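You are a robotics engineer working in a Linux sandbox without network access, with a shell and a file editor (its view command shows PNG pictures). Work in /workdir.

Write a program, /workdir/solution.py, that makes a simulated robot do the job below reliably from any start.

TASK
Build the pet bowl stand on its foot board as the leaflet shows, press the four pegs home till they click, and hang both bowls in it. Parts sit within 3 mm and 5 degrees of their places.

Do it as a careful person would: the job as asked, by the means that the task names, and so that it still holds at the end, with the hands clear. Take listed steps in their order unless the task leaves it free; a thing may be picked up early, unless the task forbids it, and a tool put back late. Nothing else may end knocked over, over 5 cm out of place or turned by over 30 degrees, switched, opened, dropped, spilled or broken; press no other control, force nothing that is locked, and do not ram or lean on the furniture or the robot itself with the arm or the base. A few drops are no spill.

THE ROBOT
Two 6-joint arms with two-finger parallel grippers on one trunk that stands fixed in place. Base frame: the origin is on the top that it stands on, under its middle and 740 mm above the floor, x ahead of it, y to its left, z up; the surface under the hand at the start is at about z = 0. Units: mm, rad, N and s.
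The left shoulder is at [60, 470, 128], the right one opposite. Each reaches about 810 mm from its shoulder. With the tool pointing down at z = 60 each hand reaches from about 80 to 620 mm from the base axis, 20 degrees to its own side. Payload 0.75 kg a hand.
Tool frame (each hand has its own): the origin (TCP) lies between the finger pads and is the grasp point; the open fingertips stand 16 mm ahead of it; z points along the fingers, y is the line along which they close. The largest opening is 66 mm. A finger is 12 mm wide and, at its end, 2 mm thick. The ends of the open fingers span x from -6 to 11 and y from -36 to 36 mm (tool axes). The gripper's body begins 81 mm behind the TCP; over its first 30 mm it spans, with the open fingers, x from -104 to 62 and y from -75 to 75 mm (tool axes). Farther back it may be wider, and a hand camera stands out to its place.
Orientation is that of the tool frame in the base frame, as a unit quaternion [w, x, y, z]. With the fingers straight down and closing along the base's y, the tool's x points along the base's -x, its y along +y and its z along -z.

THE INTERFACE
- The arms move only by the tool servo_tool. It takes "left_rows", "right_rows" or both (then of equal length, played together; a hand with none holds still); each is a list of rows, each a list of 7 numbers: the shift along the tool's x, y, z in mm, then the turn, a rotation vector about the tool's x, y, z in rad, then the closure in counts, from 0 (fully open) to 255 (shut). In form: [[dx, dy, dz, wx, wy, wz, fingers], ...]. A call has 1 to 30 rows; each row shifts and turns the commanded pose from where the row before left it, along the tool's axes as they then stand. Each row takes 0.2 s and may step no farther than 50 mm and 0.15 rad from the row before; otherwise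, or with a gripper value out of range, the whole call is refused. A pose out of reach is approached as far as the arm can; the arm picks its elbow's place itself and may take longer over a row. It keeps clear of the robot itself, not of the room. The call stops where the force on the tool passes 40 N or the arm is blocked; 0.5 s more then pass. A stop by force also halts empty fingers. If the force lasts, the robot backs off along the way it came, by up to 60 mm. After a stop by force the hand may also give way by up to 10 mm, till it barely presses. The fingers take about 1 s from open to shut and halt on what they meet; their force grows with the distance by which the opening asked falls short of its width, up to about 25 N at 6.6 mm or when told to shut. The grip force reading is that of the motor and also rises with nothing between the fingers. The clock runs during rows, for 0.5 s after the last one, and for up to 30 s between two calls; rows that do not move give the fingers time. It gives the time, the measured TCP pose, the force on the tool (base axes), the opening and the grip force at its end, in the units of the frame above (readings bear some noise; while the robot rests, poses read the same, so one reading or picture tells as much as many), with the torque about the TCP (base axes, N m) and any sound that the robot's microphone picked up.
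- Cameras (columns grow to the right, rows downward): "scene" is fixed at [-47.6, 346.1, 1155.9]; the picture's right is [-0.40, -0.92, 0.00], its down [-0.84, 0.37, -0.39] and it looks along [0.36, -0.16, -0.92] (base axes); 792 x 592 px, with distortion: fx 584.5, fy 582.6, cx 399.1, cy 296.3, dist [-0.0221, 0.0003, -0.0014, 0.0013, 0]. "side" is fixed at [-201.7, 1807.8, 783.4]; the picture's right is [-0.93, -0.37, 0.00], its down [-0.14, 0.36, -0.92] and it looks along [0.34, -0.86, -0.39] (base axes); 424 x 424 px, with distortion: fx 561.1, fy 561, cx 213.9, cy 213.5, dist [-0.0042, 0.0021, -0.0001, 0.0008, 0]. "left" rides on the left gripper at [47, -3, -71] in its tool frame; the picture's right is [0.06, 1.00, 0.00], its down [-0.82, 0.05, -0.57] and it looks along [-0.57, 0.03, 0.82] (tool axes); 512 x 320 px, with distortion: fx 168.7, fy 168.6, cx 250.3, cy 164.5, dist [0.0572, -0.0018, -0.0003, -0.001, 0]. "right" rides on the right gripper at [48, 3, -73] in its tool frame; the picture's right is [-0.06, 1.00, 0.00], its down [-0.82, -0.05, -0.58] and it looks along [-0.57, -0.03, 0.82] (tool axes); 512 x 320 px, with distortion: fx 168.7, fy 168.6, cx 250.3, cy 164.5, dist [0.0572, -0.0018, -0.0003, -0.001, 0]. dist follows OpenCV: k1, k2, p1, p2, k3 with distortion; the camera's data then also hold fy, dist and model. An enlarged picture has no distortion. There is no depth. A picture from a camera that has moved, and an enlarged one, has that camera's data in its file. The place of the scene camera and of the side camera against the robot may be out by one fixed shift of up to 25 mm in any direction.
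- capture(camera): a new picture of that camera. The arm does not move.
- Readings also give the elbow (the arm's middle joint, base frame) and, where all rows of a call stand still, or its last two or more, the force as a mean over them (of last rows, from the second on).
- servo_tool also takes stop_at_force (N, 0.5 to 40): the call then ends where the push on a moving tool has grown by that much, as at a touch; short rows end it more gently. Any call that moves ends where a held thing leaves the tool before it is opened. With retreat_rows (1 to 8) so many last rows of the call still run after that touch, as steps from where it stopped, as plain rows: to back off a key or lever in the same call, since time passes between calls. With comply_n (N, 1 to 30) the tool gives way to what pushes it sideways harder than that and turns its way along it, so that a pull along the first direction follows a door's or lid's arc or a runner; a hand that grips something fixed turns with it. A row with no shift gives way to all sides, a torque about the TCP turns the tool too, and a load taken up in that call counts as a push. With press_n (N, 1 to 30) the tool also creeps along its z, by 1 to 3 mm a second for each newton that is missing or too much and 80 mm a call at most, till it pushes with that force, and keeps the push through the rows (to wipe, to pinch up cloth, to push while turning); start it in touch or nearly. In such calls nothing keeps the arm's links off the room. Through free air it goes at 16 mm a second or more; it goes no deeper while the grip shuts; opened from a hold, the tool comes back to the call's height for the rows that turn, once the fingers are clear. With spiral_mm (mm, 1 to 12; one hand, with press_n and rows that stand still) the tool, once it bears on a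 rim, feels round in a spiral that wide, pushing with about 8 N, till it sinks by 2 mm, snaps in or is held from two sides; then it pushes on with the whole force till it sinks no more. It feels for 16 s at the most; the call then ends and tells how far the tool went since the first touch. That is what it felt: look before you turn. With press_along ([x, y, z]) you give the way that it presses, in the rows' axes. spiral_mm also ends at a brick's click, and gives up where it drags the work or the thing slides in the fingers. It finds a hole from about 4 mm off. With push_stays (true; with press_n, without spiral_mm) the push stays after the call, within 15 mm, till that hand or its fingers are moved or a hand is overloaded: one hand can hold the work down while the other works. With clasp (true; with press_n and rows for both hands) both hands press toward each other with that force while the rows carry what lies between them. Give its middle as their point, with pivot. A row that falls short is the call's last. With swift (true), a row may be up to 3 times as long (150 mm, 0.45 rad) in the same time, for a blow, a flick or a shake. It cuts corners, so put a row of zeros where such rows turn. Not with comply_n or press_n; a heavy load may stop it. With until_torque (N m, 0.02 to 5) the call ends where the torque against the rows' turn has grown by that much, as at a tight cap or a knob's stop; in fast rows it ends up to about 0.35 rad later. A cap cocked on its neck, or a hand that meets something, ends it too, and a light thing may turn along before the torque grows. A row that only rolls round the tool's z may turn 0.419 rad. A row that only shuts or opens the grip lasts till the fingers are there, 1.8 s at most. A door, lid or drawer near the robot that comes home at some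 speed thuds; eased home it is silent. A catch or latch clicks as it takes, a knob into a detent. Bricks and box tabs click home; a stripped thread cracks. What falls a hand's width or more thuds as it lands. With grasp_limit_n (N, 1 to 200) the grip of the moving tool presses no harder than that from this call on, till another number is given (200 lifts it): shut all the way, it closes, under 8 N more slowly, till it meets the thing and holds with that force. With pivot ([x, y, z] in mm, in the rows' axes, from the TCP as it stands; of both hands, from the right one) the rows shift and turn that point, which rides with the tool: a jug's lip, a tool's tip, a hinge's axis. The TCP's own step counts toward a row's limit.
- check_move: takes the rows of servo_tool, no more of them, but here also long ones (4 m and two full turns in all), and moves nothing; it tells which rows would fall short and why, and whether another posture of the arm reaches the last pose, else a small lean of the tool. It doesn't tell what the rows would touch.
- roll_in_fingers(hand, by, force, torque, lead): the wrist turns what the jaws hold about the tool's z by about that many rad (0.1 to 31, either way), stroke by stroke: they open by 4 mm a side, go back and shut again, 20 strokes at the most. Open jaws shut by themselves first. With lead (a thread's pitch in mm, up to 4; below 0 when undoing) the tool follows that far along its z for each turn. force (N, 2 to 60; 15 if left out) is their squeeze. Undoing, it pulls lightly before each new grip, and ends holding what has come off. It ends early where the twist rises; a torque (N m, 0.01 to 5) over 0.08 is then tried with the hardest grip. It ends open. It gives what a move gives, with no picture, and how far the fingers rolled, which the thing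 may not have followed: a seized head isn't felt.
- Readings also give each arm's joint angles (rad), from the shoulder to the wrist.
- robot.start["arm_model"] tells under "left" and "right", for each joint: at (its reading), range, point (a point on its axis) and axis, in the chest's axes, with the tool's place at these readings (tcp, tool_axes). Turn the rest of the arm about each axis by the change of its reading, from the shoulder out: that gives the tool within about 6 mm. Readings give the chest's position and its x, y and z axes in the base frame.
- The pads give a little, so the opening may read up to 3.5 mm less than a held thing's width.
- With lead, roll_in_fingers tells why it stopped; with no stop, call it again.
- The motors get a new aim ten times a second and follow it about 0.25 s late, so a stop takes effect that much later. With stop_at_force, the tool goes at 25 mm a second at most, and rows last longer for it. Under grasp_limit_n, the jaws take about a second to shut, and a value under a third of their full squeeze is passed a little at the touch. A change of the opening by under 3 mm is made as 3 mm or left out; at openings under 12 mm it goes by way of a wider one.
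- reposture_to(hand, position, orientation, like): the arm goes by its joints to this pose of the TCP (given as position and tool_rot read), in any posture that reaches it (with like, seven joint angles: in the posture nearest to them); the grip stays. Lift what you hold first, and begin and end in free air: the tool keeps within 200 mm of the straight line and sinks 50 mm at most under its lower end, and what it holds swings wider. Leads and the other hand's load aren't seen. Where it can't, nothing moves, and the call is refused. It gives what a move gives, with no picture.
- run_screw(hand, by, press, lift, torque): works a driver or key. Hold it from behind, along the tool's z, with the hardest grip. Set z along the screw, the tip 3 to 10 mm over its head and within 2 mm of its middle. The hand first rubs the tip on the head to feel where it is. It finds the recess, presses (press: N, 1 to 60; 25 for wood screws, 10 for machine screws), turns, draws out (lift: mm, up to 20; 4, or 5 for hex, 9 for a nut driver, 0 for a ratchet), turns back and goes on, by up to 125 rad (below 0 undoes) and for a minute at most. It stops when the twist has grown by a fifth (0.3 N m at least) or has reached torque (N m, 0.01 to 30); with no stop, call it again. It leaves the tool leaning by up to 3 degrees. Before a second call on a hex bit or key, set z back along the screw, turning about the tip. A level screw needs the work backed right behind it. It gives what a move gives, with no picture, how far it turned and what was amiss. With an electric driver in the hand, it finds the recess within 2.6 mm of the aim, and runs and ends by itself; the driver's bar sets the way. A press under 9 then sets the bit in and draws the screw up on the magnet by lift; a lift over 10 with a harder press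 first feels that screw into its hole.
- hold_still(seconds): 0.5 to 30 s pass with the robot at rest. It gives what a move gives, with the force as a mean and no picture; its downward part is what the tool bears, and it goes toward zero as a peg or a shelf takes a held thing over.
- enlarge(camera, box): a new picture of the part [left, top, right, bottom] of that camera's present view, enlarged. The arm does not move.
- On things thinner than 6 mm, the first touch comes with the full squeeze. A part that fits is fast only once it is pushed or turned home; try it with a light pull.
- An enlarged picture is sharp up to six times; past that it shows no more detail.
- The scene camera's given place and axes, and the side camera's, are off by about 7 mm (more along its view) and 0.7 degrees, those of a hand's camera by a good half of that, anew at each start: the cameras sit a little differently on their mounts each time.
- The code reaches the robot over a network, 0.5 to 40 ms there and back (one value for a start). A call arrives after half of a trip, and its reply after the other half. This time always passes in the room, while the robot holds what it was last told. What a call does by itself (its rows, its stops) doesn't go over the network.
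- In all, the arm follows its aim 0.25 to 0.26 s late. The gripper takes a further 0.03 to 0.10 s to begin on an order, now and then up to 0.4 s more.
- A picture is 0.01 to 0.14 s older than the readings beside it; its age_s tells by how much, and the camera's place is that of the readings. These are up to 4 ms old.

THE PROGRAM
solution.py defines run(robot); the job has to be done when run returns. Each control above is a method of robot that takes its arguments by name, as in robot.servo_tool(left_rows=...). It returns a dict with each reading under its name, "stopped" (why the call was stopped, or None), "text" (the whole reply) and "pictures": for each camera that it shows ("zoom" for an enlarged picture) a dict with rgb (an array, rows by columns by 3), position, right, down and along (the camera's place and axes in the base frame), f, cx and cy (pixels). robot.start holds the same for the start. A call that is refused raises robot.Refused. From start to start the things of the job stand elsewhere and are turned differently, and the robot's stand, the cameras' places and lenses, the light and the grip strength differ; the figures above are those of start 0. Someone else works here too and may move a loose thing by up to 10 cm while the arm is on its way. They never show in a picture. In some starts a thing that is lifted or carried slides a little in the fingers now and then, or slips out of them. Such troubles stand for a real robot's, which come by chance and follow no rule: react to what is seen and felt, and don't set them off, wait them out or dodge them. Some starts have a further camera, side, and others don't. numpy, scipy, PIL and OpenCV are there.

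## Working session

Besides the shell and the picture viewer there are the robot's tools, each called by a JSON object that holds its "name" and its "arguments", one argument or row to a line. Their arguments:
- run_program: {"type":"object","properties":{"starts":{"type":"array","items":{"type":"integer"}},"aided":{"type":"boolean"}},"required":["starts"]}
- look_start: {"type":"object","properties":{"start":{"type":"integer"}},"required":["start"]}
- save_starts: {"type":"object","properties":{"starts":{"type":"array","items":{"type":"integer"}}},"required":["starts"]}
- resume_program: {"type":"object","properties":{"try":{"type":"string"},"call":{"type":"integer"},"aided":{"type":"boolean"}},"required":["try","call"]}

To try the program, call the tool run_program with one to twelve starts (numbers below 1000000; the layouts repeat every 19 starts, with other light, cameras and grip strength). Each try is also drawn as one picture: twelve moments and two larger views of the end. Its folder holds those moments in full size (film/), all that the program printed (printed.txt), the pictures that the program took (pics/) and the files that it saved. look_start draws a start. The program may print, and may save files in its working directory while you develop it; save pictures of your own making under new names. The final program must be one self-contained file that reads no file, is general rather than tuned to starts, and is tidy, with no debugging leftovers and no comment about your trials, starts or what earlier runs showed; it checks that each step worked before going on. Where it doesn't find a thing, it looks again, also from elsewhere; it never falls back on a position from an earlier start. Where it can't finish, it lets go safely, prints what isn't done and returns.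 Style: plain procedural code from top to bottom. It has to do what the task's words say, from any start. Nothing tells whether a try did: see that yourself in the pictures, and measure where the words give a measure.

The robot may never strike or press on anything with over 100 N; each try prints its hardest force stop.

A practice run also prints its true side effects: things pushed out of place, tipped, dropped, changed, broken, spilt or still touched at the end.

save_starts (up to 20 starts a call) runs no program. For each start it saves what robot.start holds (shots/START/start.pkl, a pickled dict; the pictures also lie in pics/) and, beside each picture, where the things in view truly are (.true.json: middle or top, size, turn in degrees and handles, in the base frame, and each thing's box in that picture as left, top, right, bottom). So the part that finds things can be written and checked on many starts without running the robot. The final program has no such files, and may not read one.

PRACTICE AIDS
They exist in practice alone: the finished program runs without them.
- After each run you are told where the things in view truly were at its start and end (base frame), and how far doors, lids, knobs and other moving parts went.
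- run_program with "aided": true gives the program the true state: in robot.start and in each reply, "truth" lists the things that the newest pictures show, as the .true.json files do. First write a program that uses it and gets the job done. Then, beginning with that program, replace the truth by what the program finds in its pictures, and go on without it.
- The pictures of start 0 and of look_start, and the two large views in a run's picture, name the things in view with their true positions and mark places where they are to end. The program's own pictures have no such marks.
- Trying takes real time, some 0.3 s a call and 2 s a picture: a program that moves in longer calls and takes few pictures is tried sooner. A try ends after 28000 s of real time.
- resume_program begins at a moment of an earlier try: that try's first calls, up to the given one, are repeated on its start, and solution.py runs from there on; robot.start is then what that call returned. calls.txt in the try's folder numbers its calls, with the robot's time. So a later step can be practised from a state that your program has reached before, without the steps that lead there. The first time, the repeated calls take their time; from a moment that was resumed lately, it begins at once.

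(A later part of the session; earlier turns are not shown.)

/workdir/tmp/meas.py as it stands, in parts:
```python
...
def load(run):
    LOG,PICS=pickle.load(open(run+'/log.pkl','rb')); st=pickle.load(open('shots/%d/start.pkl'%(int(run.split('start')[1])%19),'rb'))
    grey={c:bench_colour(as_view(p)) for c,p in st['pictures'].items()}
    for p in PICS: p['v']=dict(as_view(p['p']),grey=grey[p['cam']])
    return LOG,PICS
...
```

{"name": "run_program", "arguments": {
  "starts": [9,0,2,7]
}}

```text
start 9: the program ran to its end; ended at 334 s after 268 calls; force stops 0; side effects: none; picture: runs/017_start9/film.png
truly, at the start (base frame, mm): foot board middle [169.0, 216.0, 12.0], turned 15.0 degrees; stand leg middle [177.0, -307.0, 15.0], turned -151.0 degrees; stand leg middle [263.0, -301.0, 15.0], turned -170.0 degrees; stand leg middle [312.0, -254.0, 15.0], turned -170.0 degrees; stand leg middle [369.0, -286.0, 15.0], turned -178.0 degrees; long rail middle [407.0, 188.0, 14.0], turned -89.0 degrees; end rail middle [402.0, 565.0, 14.0], turned -175.0 degrees; long rail middle [448.0, 189.0, 14.0], turned -89.0 degrees; end rail middle [382.0, 646.0, 14.0], turned 146.0 degrees; narrow cross rail middle [515.0, -256.0, 10.0], turned 162.0 degrees; two-hole stand top middle [350.0, 448.0, 7.0], turned -1.0 degrees; steel pet bowl middle [171.0, -85.0, 20.0], turned -111.0 degrees; steel pet bowl middle [410.0, -116.0, 20.0], turned -89.0 degrees; dark peg middle [500.0, 253.0, 25.0], turned -93.0 degrees; dark peg middle [498.0, 209.0, 25.0], turned -93.0 degrees; dark peg middle [380.0, -7.0, 7.0], turned 144.0 degrees
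truly, at the end (base frame, mm): foot board middle [169.0, 216.0, 12.0], turned 15.0 degrees; stand leg middle [12.0, 243.0, 61.0], turned -76.0 degrees; stand leg middle [326.0, 189.0, 61.0], turned 105.0 degrees; stand leg middle [293.0, 316.0, 61.0], turned -165.0 degrees; stand leg middle [45.0, 116.0, 61.0], turned 15.0 degrees; long rail middle [407.0, 188.0, 14.0], turned -89.0 degrees; end rail middle [402.0, 565.0, 14.0], turned -175.0 degrees; long rail middle [448.0, 189.0, 14.0], turned -89.0 degrees; end rail middle [382.0, 646.0, 14.0], turned 146.0 degrees; narrow cross rail middle [515.0, -256.0, 10.0], turned 162.0 degrees; two-hole stand top middle [350.0, 448.0, 7.0], turned -1.0 degrees; steel pet bowl middle [171.0, -85.0, 20.0], turned -111.0 degrees; steel pet bowl middle [410.0, -116.0, 20.0], turned -89.0 degrees; dark peg middle [500.0, 253.0, 25.0], turned -93.0 degrees; dark peg middle [498.0, 209.0, 25.0], turned -93.0 degrees; dark peg middle [380.0, -7.0, 7.0], turned 144.0 degrees
leg pass turned otherwise
cpu 27 wall 330

start 0: the program ran to its end; ended at 308 s after 247 calls; force stops 0; side effects: none; picture: runs/017_start0/film.png
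truly, at the start (base frame, mm): foot board middle [242.0, 259.0, 12.0], turned 8.0 degrees; stand leg middle [148.0, -167.0, 15.0], turned -148.0 degrees; stand leg middle [264.0, -237.0, 15.0], turned 175.0 degrees; stand leg middle [366.0, -225.0, 15.0], turned 175.0 degrees; stand leg middle [451.0, -144.0, 15.0], turned -173.0 degrees; long rail middle [468.0, 215.0, 14.0], turned -88.0 degrees; end rail middle [192.0, 694.0, 14.0], turned -135.0 degrees; long rail middle [505.0, 205.0, 14.0], turned -90.0 degrees; end rail middle [616.0, 666.0, 14.0], turned -11.0 degrees; narrow cross rail middle [574.0, -297.0, 10.0], turned -122.0 degrees; two-hole stand top middle [334.0, 531.0, 7.0], turned 4.0 degrees; steel pet bowl middle [285.0, -64.0, 20.0], turned 17.0 degrees; steel pet bowl middle [557.0, -112.0, 20.0], turned -99.0 degrees; dark peg middle [626.0, 483.0, 7.0], turned 62.0 degrees; dark peg middle [351.0, 69.0, 7.0], turned 24.0 degrees; dark peg middle [489.0, 5.0, 7.0], turned -50.0 degrees
truly, at the end (base frame, mm): foot board middle [242.0, 259.0, 12.0], turned 8.0 degrees; stand leg middle [394.0, 213.0, 61.0], turned 97.0 degrees; stand leg middle [89.0, 306.0, 61.0], turned -83.0 degrees; stand leg middle [377.0, 344.0, 61.0], turned -173.0 degrees; stand leg middle [107.0, 175.0, 61.0], turned 8.0 degrees; long rail middle [468.0, 215.0, 14.0], turned -88.0 degrees; end rail middle [192.0, 694.0, 14.0], turned -135.0 degrees; long rail middle [505.0, 205.0, 14.0], turned -90.0 degrees; end rail middle [616.0, 666.0, 14.0], turned -11.0 degrees; narrow cross rail middle [574.0, -297.0, 10.0], turned -122.0 degrees; two-hole stand top middle [334.0, 531.0, 7.0], turned 4.0 degrees; steel pet bowl middle [285.0, -64.0, 20.0], turned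 17.0 degrees; steel pet bowl middle [557.0, -112.0, 20.0], turned -99.0 degrees; dark peg middle [626.0, 483.0, 7.0], turned 62.0 degrees; dark peg middle [351.0, 69.0, 7.0], turned 24.0 degrees; dark peg middle [489.0, 5.0, 7.0], turned -50.0 degrees
cpu 25 wall 288

start 2: the program ran to its end; ended at 325 s after 254 calls; force stops 6, the hardest at 49 N; side effects: none; picture: runs/017_start2/film.png
truly, at the start (base frame, mm): foot board middle [287.0, 66.0, 12.0], turned -92.0 degrees; stand leg middle [242.0, -405.0, 15.0], turned -176.0 degrees; stand leg middle [303.0, -394.0, 15.0], turned -165.0 degrees; stand leg middle [374.0, -398.0, 15.0], turned -167.0 degrees; stand leg middle [479.0, -368.0, 15.0], turned -148.0 degrees; long rail middle [424.0, 18.0, 14.0], turned -84.0 degrees; end rail middle [285.0, 549.0, 14.0], turned -119.0 degrees; long rail middle [505.0, 55.0, 14.0], turned -90.0 degrees; end rail middle [123.0, 313.0, 14.0], turned -55.0 degrees; narrow cross rail middle [584.0, -296.0, 10.0], turned -52.0 degrees; two-hole stand top middle [379.0, 384.0, 7.0], turned 2.0 degrees; steel pet bowl middle [268.0, -216.0, 20.0], turned -98.0 degrees; steel pet bowl middle [437.0, -222.0, 20.0], turned -91.0 degrees; dark peg middle [421.0, 230.0, 7.0], turned 74.0 degrees; dark peg middle [490.0, 230.0, 7.0], turned 96.0 degrees; dark peg middle [540.0, 222.0, 7.0], turned -167.0 degrees
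truly, at the end (base frame, mm): foot board middle [285.0, 66.0, 12.0], turned -92.0 degrees; stand leg middle [345.0, -82.0, 61.0], turned 88.0 degrees; stand leg middle [225.0, 213.0, 61.0], turned -93.0 degrees; stand leg middle [214.0, -77.0, 61.0], turned -2.0 degrees; stand leg middle [357.0, 208.0, 61.0], turned 177.0 degrees; long rail middle [424.0, 18.0, 14.0], turned -84.0 degrees; end rail middle [285.0, 549.0, 14.0], turned -119.0 degrees; long rail middle [505.0, 55.0, 14.0], turned -90.0 degrees; end rail middle [123.0, 313.0, 14.0], turned -55.0 degrees; narrow cross rail middle [584.0, -296.0, 10.0], turned -52.0 degrees; two-hole stand top middle [379.0, 384.0, 7.0], turned 2.0 degrees; steel pet bowl middle [268.0, -216.0, 20.0], turned -98.0 degrees; steel pet bowl middle [437.0, -222.0, 20.0], turned -91.0 degrees; dark peg middle [421.0, 230.0, 7.0], turned 74.0 degrees; dark peg middle [490.0, 230.0, 7.0], turned 96.0 degrees; dark peg middle [540.0, 222.0, 7.0], turned -167.0 degrees
leg pass turned otherwise
leg pass turned otherwise
cpu 26 wall 316

start 7: the program ran to its end; ended at 389 s after 273 calls; force stops 0; side effects: none; picture: runs/017_start7/film.png
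truly, at the start (base frame, mm): foot board middle [158.0, 231.0, 12.0], turned 31.0 degrees; stand leg middle [134.0, -141.0, 15.0], turned 178.0 degrees; stand leg middle [218.0, -193.0, 15.0], turned -154.0 degrees; stand leg middle [303.0, -206.0, 15.0], turned 173.0 degrees; stand leg middle [389.0, -120.0, 15.0], turned 177.0 degrees; long rail middle [457.0, 207.0, 14.0], turned -98.0 degrees; end rail middle [268.0, 645.0, 14.0], turned 156.0 degrees; long rail middle [386.0, 154.0, 14.0], turned -88.0 degrees; end rail middle [421.0, 628.0, 14.0], turned -1.0 degrees; narrow cross rail middle [340.0, -330.0, 10.0], turned -27.0 degrees; two-hole stand top middle [360.0, 508.0, 7.0], turned -2.0 degrees; steel pet bowl middle [259.0, -30.0, 20.0], turned -99.0 degrees; steel pet bowl middle [499.0, -65.0, 20.0], turned -96.0 degrees; dark peg middle [392.0, 363.0, 7.0], turned 76.0 degrees; dark peg middle [535.0, 61.0, 7.0], turned -76.0 degrees; dark peg middle [561.0, 406.0, 7.0], turned 41.0 degrees
truly, at the end (base frame, mm): foot board middle [157.0, 231.0, 12.0], turned 31.0 degrees; stand leg middle [-1.0, 213.0, 61.0], turned -59.0 degrees; stand leg middle [316.0, 249.0, 61.0], turned 121.0 degrees; stand leg middle [248.0, 362.0, 61.0], turned -149.0 degrees; stand leg middle [67.0, 100.0, 61.0], turned 31.0 degrees; long rail middle [457.0, 207.0, 14.0], turned -98.0 degrees; end rail middle [268.0, 645.0, 14.0], turned 156.0 degrees; long rail middle [386.0, 154.0, 14.0], turned -88.0 degrees; end rail middle [421.0, 628.0, 14.0], turned -1.0 degrees; narrow cross rail middle [340.0, -330.0, 10.0], turned -27.0 degrees; two-hole stand top middle [360.0, 508.0, 7.0], turned -2.0 degrees; steel pet bowl middle [259.0, -30.0, 20.0], turned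 -99.0 degrees; steel pet bowl middle [499.0, -65.0, 20.0], turned -96.0 degrees; dark peg middle [392.0, 363.0, 7.0], turned 76.0 degrees; dark peg middle [535.0, 61.0, 7.0], turned -76.0 degrees; dark peg middle [561.0, 406.0, 7.0], turned 41.0 degrees
leg pick slipped out
leg pick stopped in row 15 (right hand): the arm was blocked; the commanded pose is now the measured one
cpu 30 wall 375
```

```bash
cd /workdir; grep -vE "  obs " runs/017_start2/dbg.txt | cut -c1-210 | sed -n '/CHECKPOINT cal/,$p' | grep -E "STEP|REPLY|dip|bear|feel|SEATED|turned|CHECK" | head -70
```

```text
 46    66 CHECKPOINT cal
 46    66 STEP {'do': 'pick', 'hand': 'right', 'name': 'leg 3', 'opening': 58, 'cost': np.float64(1.0200200597016837), 'chain': [('right', 58), ('left', 34)]}
 56    77 CHECKPOINT pick
 56    77 STEP {'do': 'pass', 'hand': 'right', 'cost': np.float64(1.0200204540987676), 'chain': [('right', 68), ('left', 34)]}
 71    99 CHECKPOINT pass
 71    99 STEP {'do': 'place', 'hand': 'left', 'seat': 4, 'opening': 56.9, 'cost': np.float64(0.00011585250978071023), 'chain': [('left', 68)]}
 86   111   dip 9.4 None [-0.6 -0.5 10.9 -1.3  2.  -0.5] F [0.8, 1.3, 1.8]
 87   113   bear 5 None [-0.2 -1.1 -1.  -0.5  0.3 -0.3] F [0.3, -2.3, 16.9]
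 92   117 SEATED [-0.2 -0.6 -0.9  0.1  0.3 -0.7]
 92   117 CHECKPOINT place
 92   117 STEP {'do': 'pick', 'hand': 'right', 'name': 'leg 1', 'opening': 58, 'cost': np.float64(1.0200175502758821), 'chain': [('right', 19), ('left', 7)]}
103   133 CHECKPOINT pick
103   133 STEP {'do': 'pass', 'hand': 'right', 'cost': np.float64(1.0200178713506505), 'chain': [('right', 68), ('left', 7)]}
107   141 close_in left leg 1 . 54 -> turned otherwise 
107   141 pass_on . -> turned otherwise 
107   141 CHECKPOINT pass
107   141 STEP {'do': 'pass', 'hand': 'right', 'cost': np.float64(1.060976969237049), 'chain': [('right', 68), ('left', 41)]}
122   164 CHECKPOINT pass
122   164 STEP {'do': 'place', 'hand': 'left', 'seat': 3, 'opening': 56.9, 'cost': np.float64(0.00022127580346890285), 'chain': [('left', 68)]}
137   178   dip 8.6 None [ 0.6 -0.5 15.6 -0.3 -0.6 -0. ] F [-0.4, 1.3, 9.3]
138   179   bear 6 None [ 0.7 -0.2 11.3 -0.3 -0.5  0.1] F [3.7, -2.2, 4.2]
139   181   bear 5 None [ 0.6 -0.5 -0.2 -0.1 -0.2 -0. ] F [4.3, -2.4, 12.7]
144   185 SEATED [ 0.7  0.1  0.8 -0.   0.2 -0.4]
144   185 CHECKPOINT place
144   185 STEP {'do': 'pick', 'hand': 'right', 'name': 'leg 2', 'opening': 58, 'cost': np.float64(1.3710884316382672), 'chain': [('right', 58), ('left', 1)]}
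155   199 CHECKPOINT pick
155   199 STEP {'do': 'pass', 'hand': 'right', 'cost': np.float64(1.3686437071534752), 'chain': [('right', 68), ('left', 1)]}
173   225 CHECKPOINT pass
173   225 STEP {'do': 'place', 'hand': 'left', 'seat': 2, 'opening': 57.2, 'cost': np.float64(0.2960667477131693), 'chain': [('left', 68)]}
191   241   dip 8.7 None [-1.3 -0.1 11.9  0.7  0.4  0.1] F [0.9, -4.0, 3.6]
192   243   bear 5 None [-1.3  0.8  0.2  0.3  0.  -0. ] F [2.5, -6.6, 15.7]
197   246 SEATED [-0.3 -0.4 -0.3  0.1  0.  -0.2]
197   246 CHECKPOINT place
197   246 STEP {'do': 'pick', 'hand': 'right', 'name': 'leg 4', 'opening': 58, 'cost': np.float64(2.1263421300936463), 'chain': [('right', 14), ('left', 44)]}
208   264 CHECKPOINT pick
208   264 STEP {'do': 'pass', 'hand': 'right', 'cost': np.float64(2.210409425766768), 'chain': [('right', 68), ('left', 44)]}
212   271 close_in left leg 4 . 54 -> turned otherwise 
212   271 pass_on . -> turned otherwise 
212   271 CHECKPOINT pass
212   271 STEP {'do': 'pass', 'hand': 'right', 'cost': np.float64(4.203776419861726), 'chain': [('right', 68), ('left', 3)]}
228   298 CHECKPOINT pass
228   298 STEP {'do': 'place', 'hand': 'left', 'seat': 1, 'opening': 57.1, 'cost': np.float64(2.923757971968755), 'chain': [('left', 68)]}
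247   317   dip 4.8 None [ 0.8  1.  14.1 -0.6  0.6  0.2] F [0.0, 0.0, 3.1]
248   318   bear 6 None [-0.2  9.6 10.4  3.2  0.5 -0.3] F [-1.4, 17.6, -0.3]
249   320   bear 5 None [-0.9  5.   0.   1.6  0.8 -0.1] F [2.0, 0.1, 12.8]
254   324 SEATED [-0.4  1.   0.7 -0.2 -0.3  0. ]
254   324 CHECKPOINT place
254   324 CHECKPOINT end
```

```bash
cd /workdir; grep -vE "  obs " runs/017_start7/dbg.txt | cut -c1-190 | grep -B14 -A12 -E "blocked" | head -60; grep -hE "feel|SEATED" runs/017_start{7,9,0}/dbg.txt | cut -c1-150
```

```text
204   293   settle True 1 [-0.6  0.3 -2.9  0.7 -0.1 -0.7] -> [-0.4  1.1  0.1  0.9 -0.4 -0.5]
204   293 close_in right leg 3 . 58 -> None cpu 0.7
205   294 grip right 0 -> 29.0 
205   294 take right leg 3 . -> True 
206   294 REPLY servo_tool ['stopped in row 6 (right hand): the held thing left the tool; the commanded pose is now the measured one']
206   296 slide right . 0.3 -> stopped in row 6 (right hand): the held thing left the tool; the commanded pose is now the measured one 
206   296 pick . -> slipped out cpu 0.8
207   300 travel left . -> None 
209   307 travel right . -> None 
216   307 settle_twin . leg 3 -> True 
216   307 survey -> None cpu 2.3
216   307 CHECKPOINT pick
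216   307 STEP {'do': 'pick', 'hand': 'right', 'name': 'leg 3', 'opening': 58, 'cost': np.float64(1.739837002365595), 'chain': [('right', 58), ('left', 36)]}
217   312 travel left . -> None 
218   312 REPLY servo_tool ['stopped in row 15 (right hand): the arm was blocked; the commanded pose is now the measured one']
218   316 travel right . -> stopped in row 15 (right hand): the arm was blocked; the commanded pose is now the measured one 
218   316 close_in right leg 3 . 58 -> stopped in row 15 (right hand): the arm was blocked; the commanded pose is now the measured one 
218   316 pick . -> stopped in row 15 (right hand): the arm was blocked; the commanded pose is now the measured one 
218   316 CHECKPOINT pick
218   316 STEP {'do': 'pick', 'hand': 'right', 'name': 'leg 3', 'opening': 58, 'cost': np.float64(1.863598972494525), 'chain': [('right', 63), ('left', 9)]}
220   323 travel right . -> None 
221   323 settle_twin . leg 3 -> False 
222   324 slide right . 0.4 -> None 
224   326 slide right . 0.1 -> None 
226   327   settle True 1 [-0.2 -0.5 -3.   0.3 -0.2 -0.1] -> [-0.1  0.7 -0.1  0.7 -0.4 -0.3]
226   327 close_in right leg 3 . 58 -> None 
227   328 grip right 0 -> 29.0 
227   328 take right leg 3 . -> True 
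228   330 slide right . 0.3 -> None 
229   330 pick . -> None 
 88   136   feel 5 True 17.5 s [ 7.4  0.7 11.2  0.5  0.2 -0.2] F [-0.6, 1.3, -1.7]
 93   147   feel 5 True 11.6 s [ 7.5 -1.5 10.1  1.8  6.4  0.4] F [0.0, 1.2, -1.6]
102   154 SEATED [ 0.6  0.2 -0.7 -0.2  0.6 -0.2]
144   216   feel 5 True 12.5 s [-2.5 -0.8  4.7 -0.4 -0.7 -0.3] F [-1.3, 0.0, -0.9]
153   222 SEATED [-0.3 -0.1 -1.   0.  -0.1  0. ]
196   279 SEATED [ 0.1 -0.2 -0.5  0.1 -0.   0.2]
264   382   feel 5 True 10.9 s [ 2.2 -3.7  8.5  1.4  0.2 -0.5] F [0.3, -2.2, -2.2]
273   389 SEATED [ 0.2 -0.4 -0.4  0.1  0.4  0.2]
100   129   feel 5 True 9.5 s [ 5.3 -1.8 10.8  1.3  0.1  0.6] F [1.7, 2.5, -2.9]
110   137 SEATED [ 0.2  0.3  0.4 -0.2  0.7 -0.3]
158   198 SEATED [ 0.2 -0.   0.1  0.4 -0.3 -0.2]
209   264   feel 5 True 8.0 s [-1.9 -1.5  0.9  0.3 -1.   0.4] F [-1.4, 3.1, -2.6]
218   270 SEATED [-0.3  0.4  0.2 -0.2 -0.1 -0. ]
258   326   feel 5 True 3.4 s [1.7 4.2 7.6 0.6 0.6 0. ] F [0.6, 3.7, -4.0]
268   334 SEATED [0.8 0.3 0.8 0.  1.  0.1]
106   135 SEATED [ 0.1 -0.1 -0.8  0.1 -0.2 -0.4]
151   191 SEATED [-0.4 -0.2  0.  -0.  -0.2  0. ]
200   249 SEATED [-0.   0.3  0.2 -0.2  0.2 -0.1]
247   308 SEATED [-0.   0.2 -0.4 -0.2 -0.1 -0. ]
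```

```bash
cd /workdir; python3 - <<'E'
import pickle,numpy as np
for run in ('017_start2','017_start7'):
    C=pickle.load(open(f'runs/{run}/calls.pkl','rb')); last=None
    for i,(k,kw,r) in enumerate(C,1):
        s=[l for l in r.get('text','').split('\n') if l.startswith('stops so')]
        if s and s!=last:
            print(run,i,k,s,r.get('stopped'),r.get('left_contact_force'),r.get('right_contact_force'),r.get('left_joint angles'),r.get('right_joint angles')); last=s
C=pickle.load(open('runs/017_start7/calls.pkl','rb'))
for i in (208,209,217,218):
    k,kw,r=C[i-1]; print(i,k,r['t'],r['right_position'],r['right_joint angles'],r['right_contact_force'])
print(np.round(C[217][1]['right_rows'],2))
E
grep -vE "  obs " runs/017_start2/dbg.txt | cut -c1-190 | sed -n '/^212/,$p' | head -50
```

```text
017_start2 34 servo_tool ['stops so far: 1, the hardest at 43 N'] stopped in row 13 (right hand): the force on the tool passed its limit at 43 N (the readings are from after the stop); the commanded pose is now the measured one [0.6, -1.4, -0.2] [-1.6, 0.5, -2.3] [-0.501, -0.698, 0.0, 2.054, -0.061, 1.567, -0.009] [-1.105, 0.476, 0.0, 1.091, 0.192, 1.555, -0.197]
017_start2 36 servo_tool ['stops so far: 2, the hardest at 43 N'] stopped in row 4 (right hand): the force on the tool passed its limit at 40 N (the readings are from after the stop); the commanded pose is now the measured one [-0.3, -1.7, -0.7] [0.4, -1.6, 0.1] [-0.503, -0.698, 0.0, 2.054, -0.061, 1.567, -0.01] [-1.103, 0.468, 0.0, 1.103, 0.187, 1.534, -0.236]
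017_start2 38 servo_tool ['stops so far: 3, the hardest at 49 N'] stopped in row 4 (right hand): the force on the tool passed its limit at 49 N (the readings are from after the stop); the commanded pose is now the measured one [2.0, -1.2, 1.1] [-4.5, 7.3, -6.6] [-0.506, -0.698, 0.0, 2.054, -0.059, 1.567, -0.012] [-1.005, 0.382, 0.0, 1.248, 0.171, 1.499, -0.379]
017_start2 40 servo_tool ['stops so far: 4, the hardest at 49 N'] stopped in row 5 (right hand): the force on the tool passed its limit at 40 N (the readings are from after the stop); the commanded pose is now the measured one [1.0, -0.6, 0.7] [0.9, -4.8, 0.3] [-0.506, -0.698, 0.0, 2.054, -0.059, 1.567, -0.014] [-0.953, 0.384, 0.0, 1.248, 0.168, 1.478, -0.365]
017_start2 42 servo_tool ['stops so far: 5, the hardest at 49 N'] stopped in row 5 (right hand): the force on the tool passed its limit at 40 N (the readings are from after the stop); the commanded pose is now the measured one [0.1, -0.6, 1.0] [-3.4, 3.7, -2.0] [-0.508, -0.698, 0.0, 2.056, -0.059, 1.566, -0.014] [-0.946, 0.386, 0.0, 1.248, 0.154, 1.478, -0.349]
017_start2 44 servo_tool ['stops so far: 6, the hardest at 49 N'] stopped in row 5 (right hand): the force on the tool passed its limit at 40 N (the readings are from after the stop); the commanded pose is now the measured one [0.2, -0.7, -0.5] [-4.7, 4.4, -3.4] [-0.511, -0.698, 0.0, 2.054, -0.059, 1.567, -0.017] [-0.939, 0.387, 0.0, 1.246, 0.14, 1.478, -0.335]
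017_start7 218 servo_tool ['stops so far: 1'] stopped in row 15 (right hand): the arm was blocked; the commanded pose is now the measured one [0.2, 0.7, 0.2] [-4.3, 1.6, -2.7] [-0.478, -0.695, 0.0, 2.056, 0.031, 1.581, 0.01] [-0.726, 0.279, 0.0, 1.459, -0.019, 1.363, 1.239]
208 reposture_to 300.6 [334.7, -211.4, 77.6] [0.649, 0.019, 0.0, 2.124, 0.305, 0.724, -0.78] [-1.6, 0.1, -1.3]
209 servo_tool 306.6 [-23.5, -952.8, 199.2] [-1.751, 0.445, 0.0, 1.042, 0.023, 1.614, 0.021] [0.7, 8.3, -1.9]
217 servo_tool 312.5 [-24.0, -953.1, 199.2] [-1.752, 0.445, 0.0, 1.04, 0.023, 1.614, 0.021] [1.3, 5.9, -1.4]
218 servo_tool 315.9 [390.0, -766.7, 150.1] [-0.726, 0.279, 0.0, 1.459, -0.019, 1.363, 1.239] [-4.3, 1.6, -2.7]
[[ 5.700e+00  2.822e+01 -1.293e+01 -1.000e-02 -3.000e-02 -0.000e+00
   3.100e+01]
 [ 8.930e+00  4.350e+01  4.290e+00 -1.000e-02  0.000e+00  1.000e-02
   3.100e+01]
 [ 1.324e+01  4.241e+01  4.350e+00 -1.000e-02  0.000e+00  1.000e-02
   3.100e+01]
 [ 1.745e+01  4.086e+01  4.410e+00 -1.000e-02  0.000e+00  1.000e-02
   3.100e+01]
 [ 2.150e+01  3.889e+01  4.480e+00 -1.000e-02  1.000e-02  1.000e-02
   3.100e+01]
 [ 2.537e+01  3.651e+01  4.540e+00 -1.000e-02  1.000e-02  1.000e-02
   3.100e+01]
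 [ 2.899e+01  3.371e+01  4.600e+00 -1.000e-02  1.000e-02  1.000e-02
   3.100e+01]
 [ 3.234e+01  3.053e+01  4.670e+00 -0.000e+00  1.000e-02  1.000e-02
   3.100e+01]
 [ 3.536e+01  2.699e+01  4.730e+00 -0.000e+00  1.000e-02  1.000e-02
   3.100e+01]
 [ 3.802e+01  2.312e+01  4.790e+00 -0.000e+00  1.000e-02  1.000e-02
   3.100e+01]
 [ 4.027e+01  1.895e+01  4.860e+00 -0.000e+00  1.000e-02  1.000e-02
   3.100e+01]
 [ 4.209e+01  1.452e+01  4.920e+00 -0.000e+00  1.000e-02  1.000e-02
   3.100e+01]
 [ 4.343e+01  9.870e+00  4.990e+00 -0.000e+00  1.000e-02  1.000e-02
   3.100e+01]
 [ 4.426e+01  5.050e+00  5.050e+00  0.000e+00  1.000e-02  1.000e-02
   3.100e+01]
 [ 4.456e+01  1.000e-01  5.120e+00  0.000e+00  1.000e-02  1.000e-02
   3.100e+01]
 [ 4.430e+01 -4.900e+00  5.190e+00  0.000e+00  1.000e-02  1.000e-02
   3.100e+01]
 [ 4.347e+01 -9.920e+00  5.250e+00  0.000e+00  1.000e-02  1.000e-02
   3.100e+01]
 [ 4.205e+01 -1.487e+01  5.320e+00  0.000e+00  1.000e-02  1.000e-02
   3.100e+01]
 [ 4.003e+01 -1.969e+01  5.390e+00  1.000e-02  1.000e-02  1.000e-02
   3.100e+01]
 [ 3.742e+01 -2.432e+01  5.460e+00  1.000e-02  1.000e-02  1.000e-02
   3.100e+01]
 [ 3.422e+01 -2.867e+01  5.530e+00  1.000e-02  1.000e-02  1.000e-02
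   3.100e+01]
 [ 3.045e+01 -3.266e+01  5.610e+00  1.000e-02  0.000e+00  1.000e-02
   3.100e+01]
 [ 2.613e+01 -3.623e+01  5.690e+00  1.000e-02  0.000e+00  1.000e-02
   3.100e+01]
 [ 2.131e+01 -3.928e+01  5.760e+00  1.000e-02  0.000e+00  1.000e-02
   3.100e+01]
 [ 1.237e+01 -3.072e+01  4.360e+00  1.000e-02  0.000e+00  0.000e+00
   3.100e+01]
 [ 5.020e+00 -1.577e+01  2.220e+00  0.000e+00  0.000e+00  0.000e+00
   3.100e+01]
 [ 0.000e+00  0.000e+00  0.000e+00  0.000e+00  0.000e+00  0.000e+00
   3.100e+01]]
212   271 settle_twin . leg 4 -> True 
212   271 close_in left leg 4 . 54 -> turned otherwise 
212   271 pass_on . -> turned otherwise 
212   271 CHECKPOINT pass
212   271 STEP {'do': 'pass', 'hand': 'right', 'cost': np.float64(4.203776419861726), 'chain': [('right', 68), ('left', 3)]}
213   275 travel right . -> None 
215   281 travel left . -> None 
216   281 settle_twin . leg 4 -> False 
217   283 slide left . 0.4 -> None 
219   285 slide left . 0.1 -> None 
223   288   settle True 3 [ 0.5  0.1 -2.   0.1  0.3  0.1] -> [1.5 0.3 0.2 0.  0.2 0.2]
223   288 close_in left leg 4 . 54 -> None 
224   289 grip left 0 -> 29.1 
224   289 take left leg 4 . -> True 
225   291 grip right 52.9 -> 52.9 
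226   293 slide right . 0.3 -> None 
227   298 travel right . -> None 
228   298 pass_on . -> None cpu 1.0
228   298 CHECKPOINT pass
228   298 STEP {'do': 'place', 'hand': 'left', 'seat': 1, 'opening': 57.1, 'cost': np.float64(2.923757971968755), 'chain': [('left', 68)]}
229   304 travel left . -> None 
233   306 slide left . 0.2 -> None 
240   311   settle False 5 [ 3.4 -2.4  2.9 -0.4 -0.2  0.3] -> [ 0.5 -1.   2.1  0.2  0.3 -0.1]
246   316   settle False 5 [ 0.6 -1.   2.3  0.1  0.4 -0. ] -> [ 1.  -0.8  4.7  0.8  0.3 -0.3]
247   317   dip 4.8 None [ 0.8  1.  14.1 -0.6  0.6  0.2] F [0.0, 0.0, 3.1]
248   318   bear 6 None [-0.2  9.6 10.4  3.2  0.5 -0.3] F [-1.4, 17.6, -0.3]
249   320   bear 5 None [-0.9  5.   0.   1.6  0.8 -0.1] F [2.0, 0.1, 12.8]
249   320 insert left leg 4 1 -> None cpu 0.6
251   322 grip left 57.1 -> 57.1 
252   324 slide left . 0.3 -> None 
254   324 place . -> None cpu 1.5
254   324 SEATED [-0.4  1.   0.7 -0.2 -0.3  0. ]
254   324 CHECKPOINT place
254   324   part board [282.   62.6  11.8] [-0.  0.  1.] None 
254   324   part holder [553.3  51.   10. ] [ 0. -0.  1.] None 
254   324   part leg 1 [353.5 204.7  61. ] [-0.  0.  1.] board 
254   324   part leg 2 [209.7 -79.7  60.6] [-0. -0.  1.] board 
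254   324   part leg 3 [221.8 210.6  59.3] [-0. -0.  1.] board 
254   324   part end rail 1 [281.9 544.3  14. ] [-0.  0.  1.] None 
254   324   part top [375.1 378.9   7.1] [0. 0. 1.] None 
254   324   part leg 4 [340.6 -85.4  61.3] [ 0. -0.  1.] board 
254   324   part long rail 1 [419.3  13.7  14.1] [0. 0. 1.] None 
254   324   part end rail 2 [119.7 310.2  14. ] [0. 0. 1.] None 
254   324   part cross rail [ 576.8 -299.4   10. ] [-0. -0.  1.] None 
254   324   part long rail 2 [499.8  50.9  13.9] [0. 0. 1.] None 
254   324   part bowl 1 [ 263.3 -218.2   20.5] [-0. -0.  1.] None 
254   324   part bowl 2 [ 430.9 -225.2   20.5] [-0. -0.  1.] None 
254   324   part peg 1 [417.6 225.    7.4] [-1.  -0.   0.2] None 
254   324   part peg 2 [485.  225.    7.6] [-1.  -0.   0.2] None 
254   324   part peg 3 [ 482.9 -124.6    7.6] [-1.  -0.   0.2] None 
```

View /workdir/runs/017_start2/film.png

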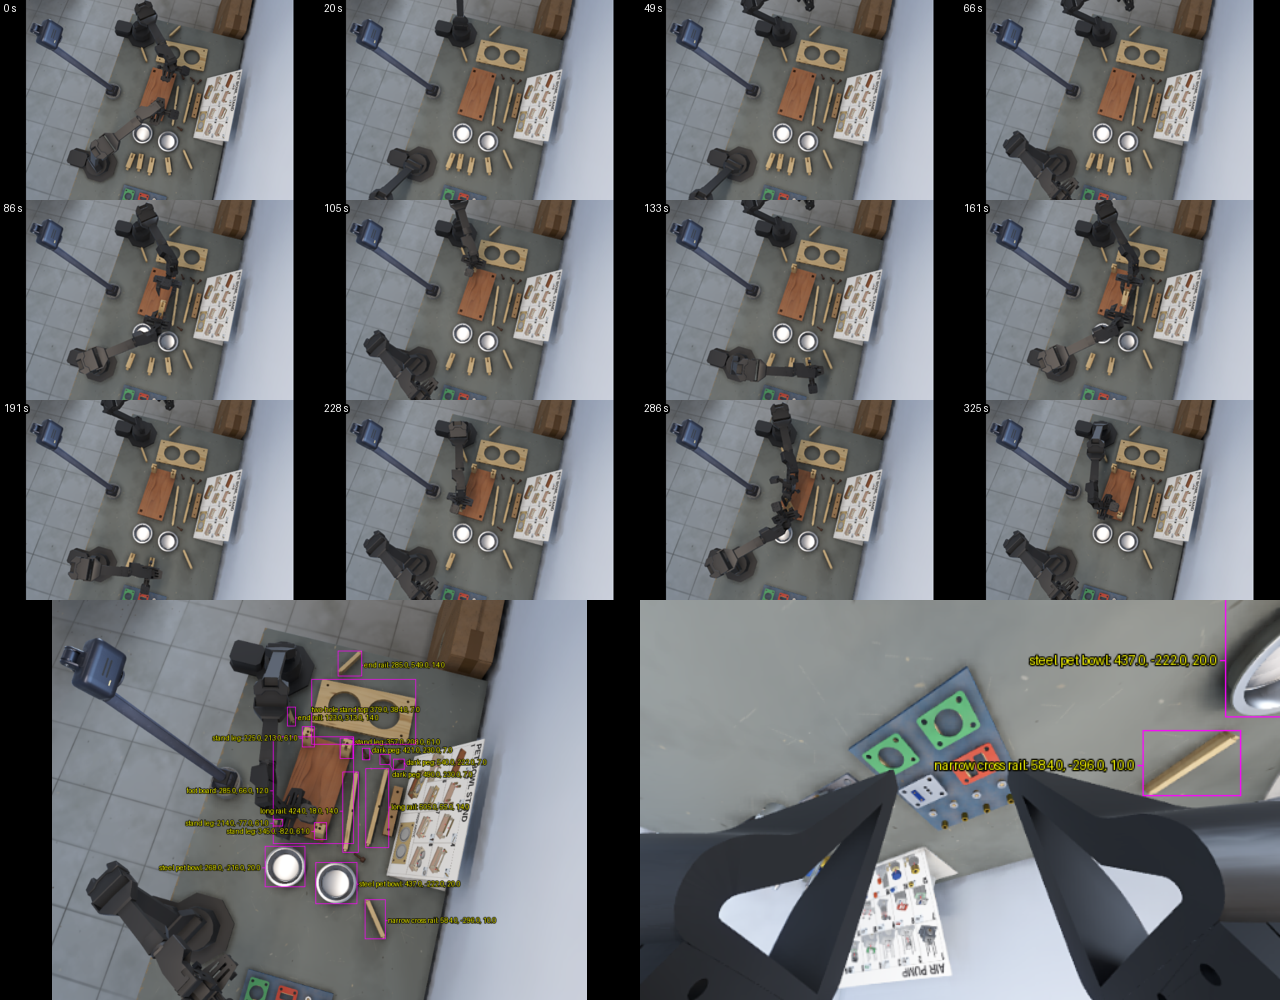

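```bash
cd /workdir; ls shots | tr '\n' ' '; ls shots/0 shots/0/pics; python3 - <<'E'
import cv2,numpy as np,glob
ims=[]
for s in range(19):
    f=glob.glob(f'shots/{s}/pics/*scene.png')
    im=cv2.resize(cv2.imread(f[0]),(475,355)); cv2.putText(im,str(s),(5,25),0,.9,(0,0,255),2); ims.append(im)
ims.append(ims[0]*0)
cv2.imwrite('tmp/o.png',np.vstack([np.hstack(ims[i:i+4]) for i in range(0,20,4)]))
E
```

```text
0 1 10 11 12 13 14 15 16 17 18 2 3 4 5 6 7 8 9 shots/0:
pics
start.pkl

shots/0/pics:
000_left.json
000_left.png
000_left.true.json
000_right.json
000_right.png
000_right.true.json
000_scene.json
000_scene.png
000_scene.true.json
000_side.json
000_side.png
000_side.true.json
```

View /workdir/tmp/o.png

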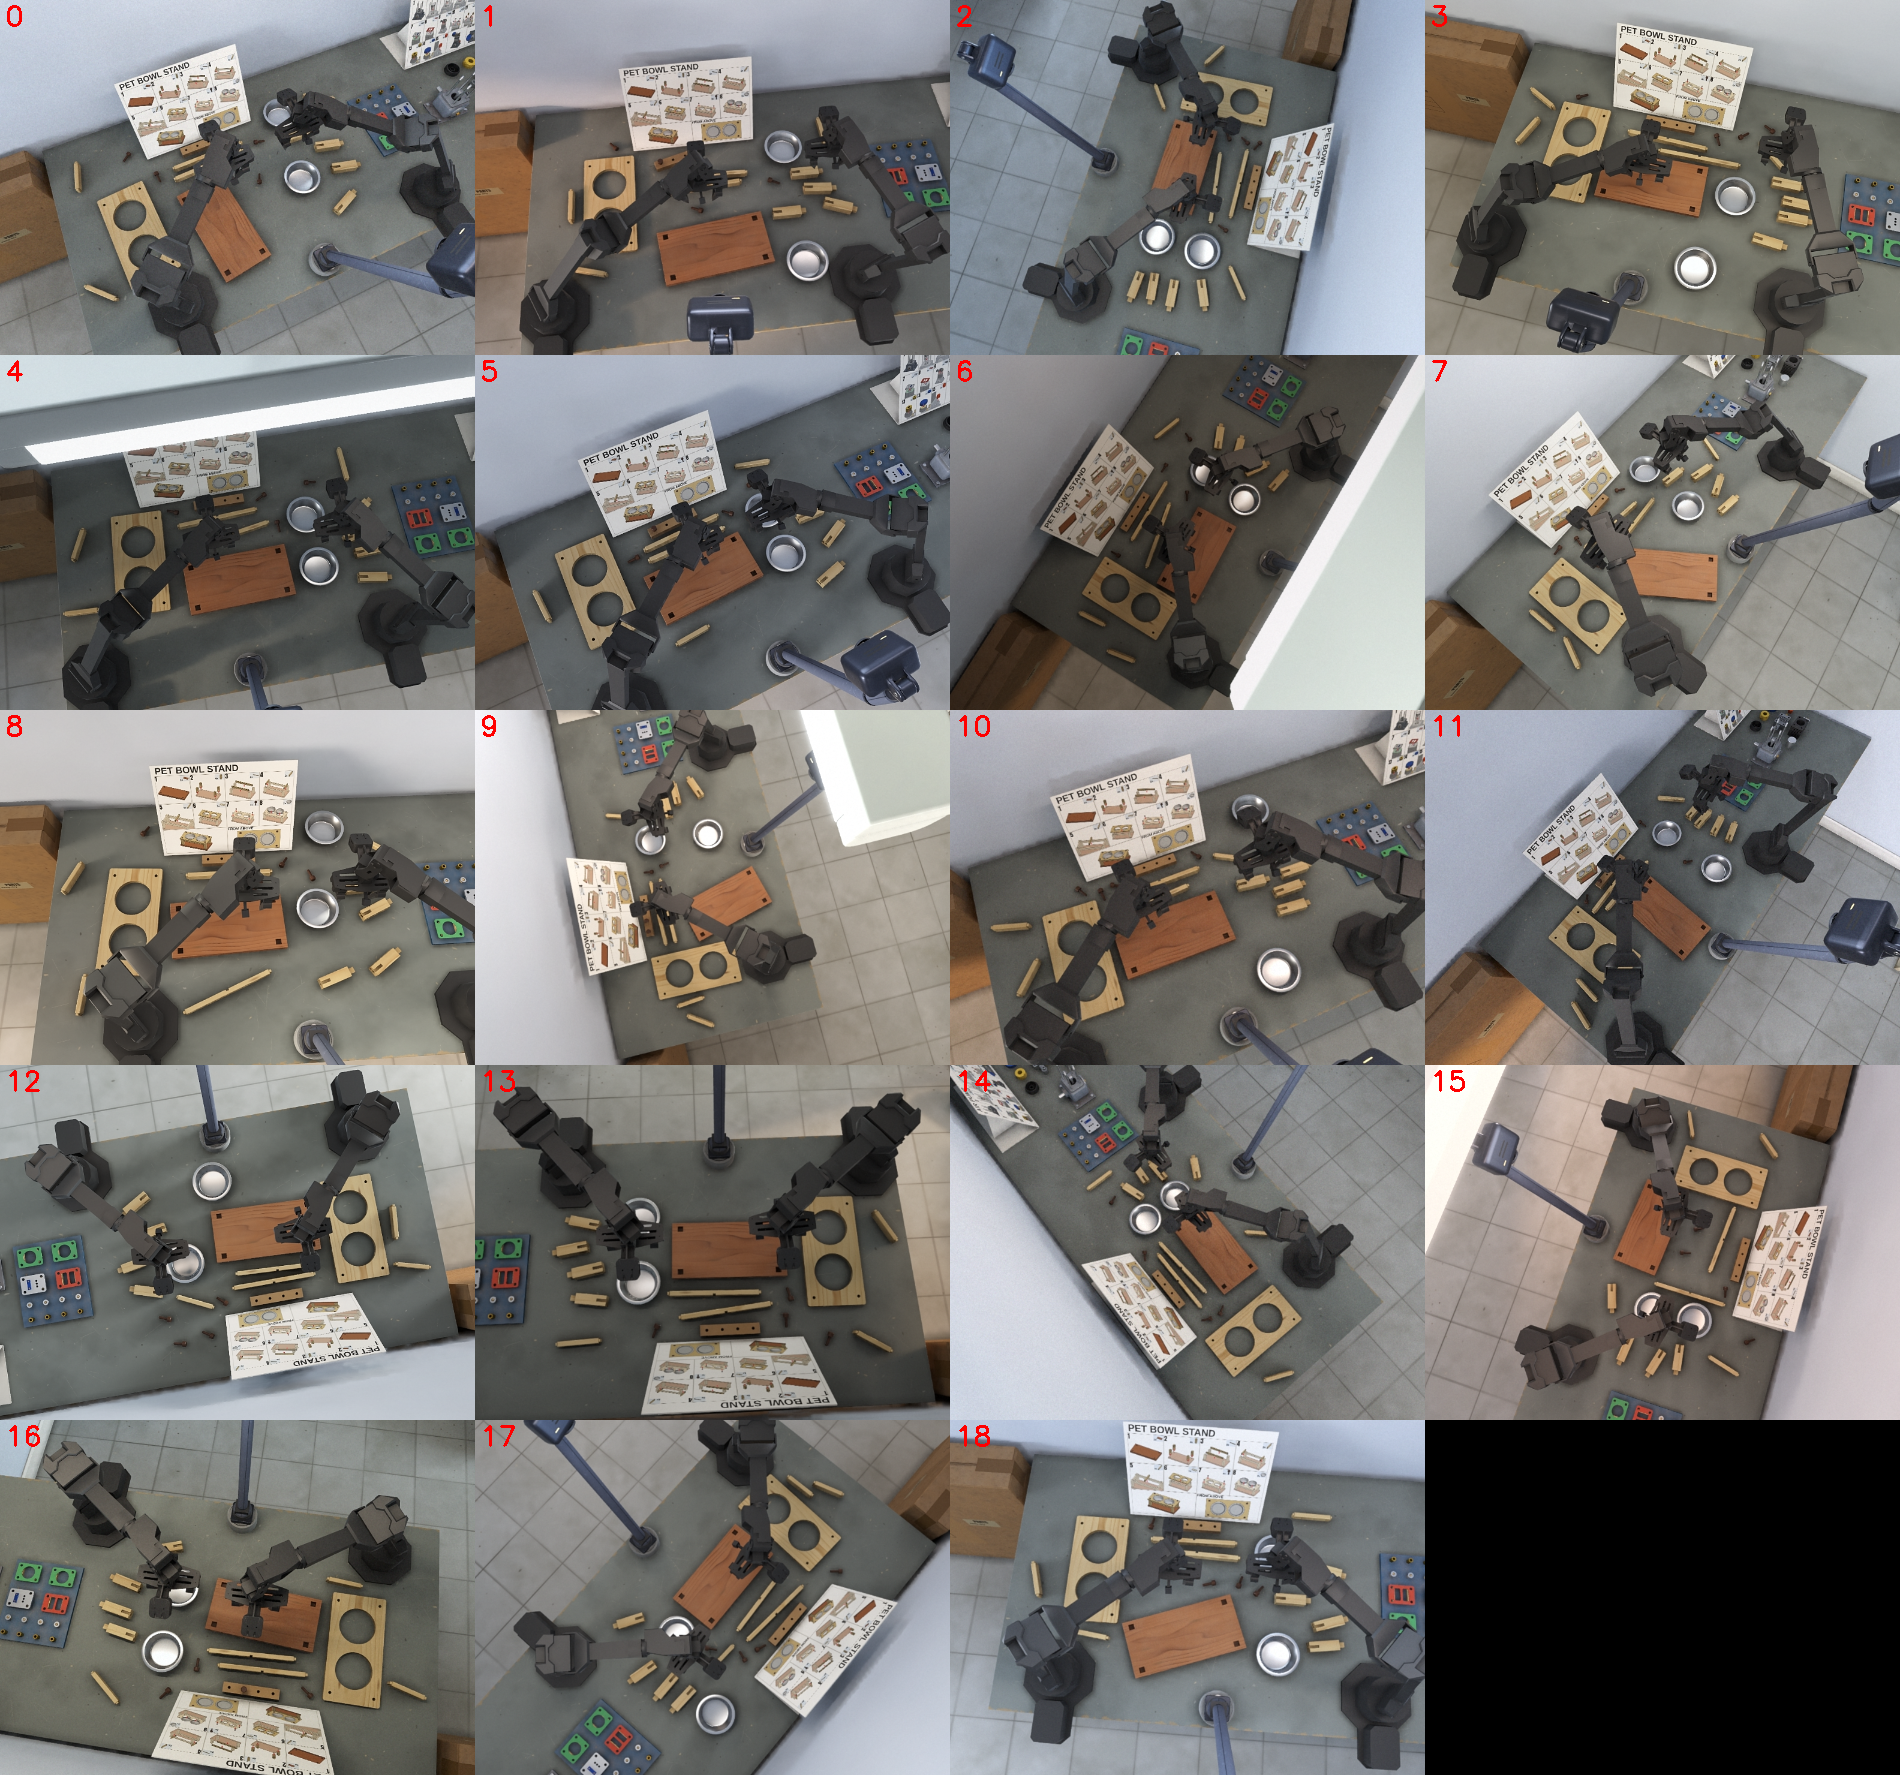

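```bash
cd /workdir; ls shots/*/pics/*side.png | tr '\n' ' '; python3 - <<'E'
import cv2,numpy as np,glob,json
fs=sorted(glob.glob('shots/*/pics/*side.png'))[:8]
ims=[cv2.resize(cv2.imread(f),(424,424)) for f in fs]
while len(ims)%4: ims.append(ims[0]*0)
a=np.vstack([np.hstack(ims[i:i+4]) for i in range(0,len(ims),4)])
b=[cv2.imread(f'shots/{s}/pics/000_scene.png') for s in (7,14,11)]
b=np.hstack([cv2.resize(b[0][:200,400:700],(566,424)),cv2.resize(b[1][:200,50:350],(565,424)),cv2.resize(b[2][:200,430:730],(565,424))])
cv2.imwrite('tmp/o.png',np.vstack([a,b]))
for f in fs: print(f,json.load(open(f[:-3]+'json'))['position'])
E
```

```text
shots/0/pics/000_side.png shots/1/pics/000_side.png shots/10/pics/000_side.png shots/11/pics/000_side.png shots/12/pics/000_side.png shots/13/pics/000_side.png shots/14/pics/000_side.png shots/15/pics/000_side.png shots/16/pics/000_side.png shots/17/pics/000_side.png shots/18/pics/000_side.png shots/2/pics/000_side.png shots/3/pics/000_side.png shots/4/pics/000_side.png shots/5/pics/000_side.png shots/6/pics/000_side.png shots/7/pics/000_side.png shots/8/pics/000_side.png shots/9/pics/000_side.png shots/0/pics/000_side.png [-201.7, 1807.8, 783.4]
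shots/1/pics/000_side.png [-768.2, 1198.0, 779.5]
shots/10/pics/000_side.png [551.0, 1072.8, 338.0]
shots/11/pics/000_side.png [-792.6, 1308.0, 675.0]
shots/12/pics/000_side.png [-243.1, 1218.5, 534.5]
shots/13/pics/000_side.png [1.9, 1276.3, 404.5]
shots/14/pics/000_side.png [130.1, 1190.9, 400.7]
shots/15/pics/000_side.png [34.3, 974.9, 398.9]
```

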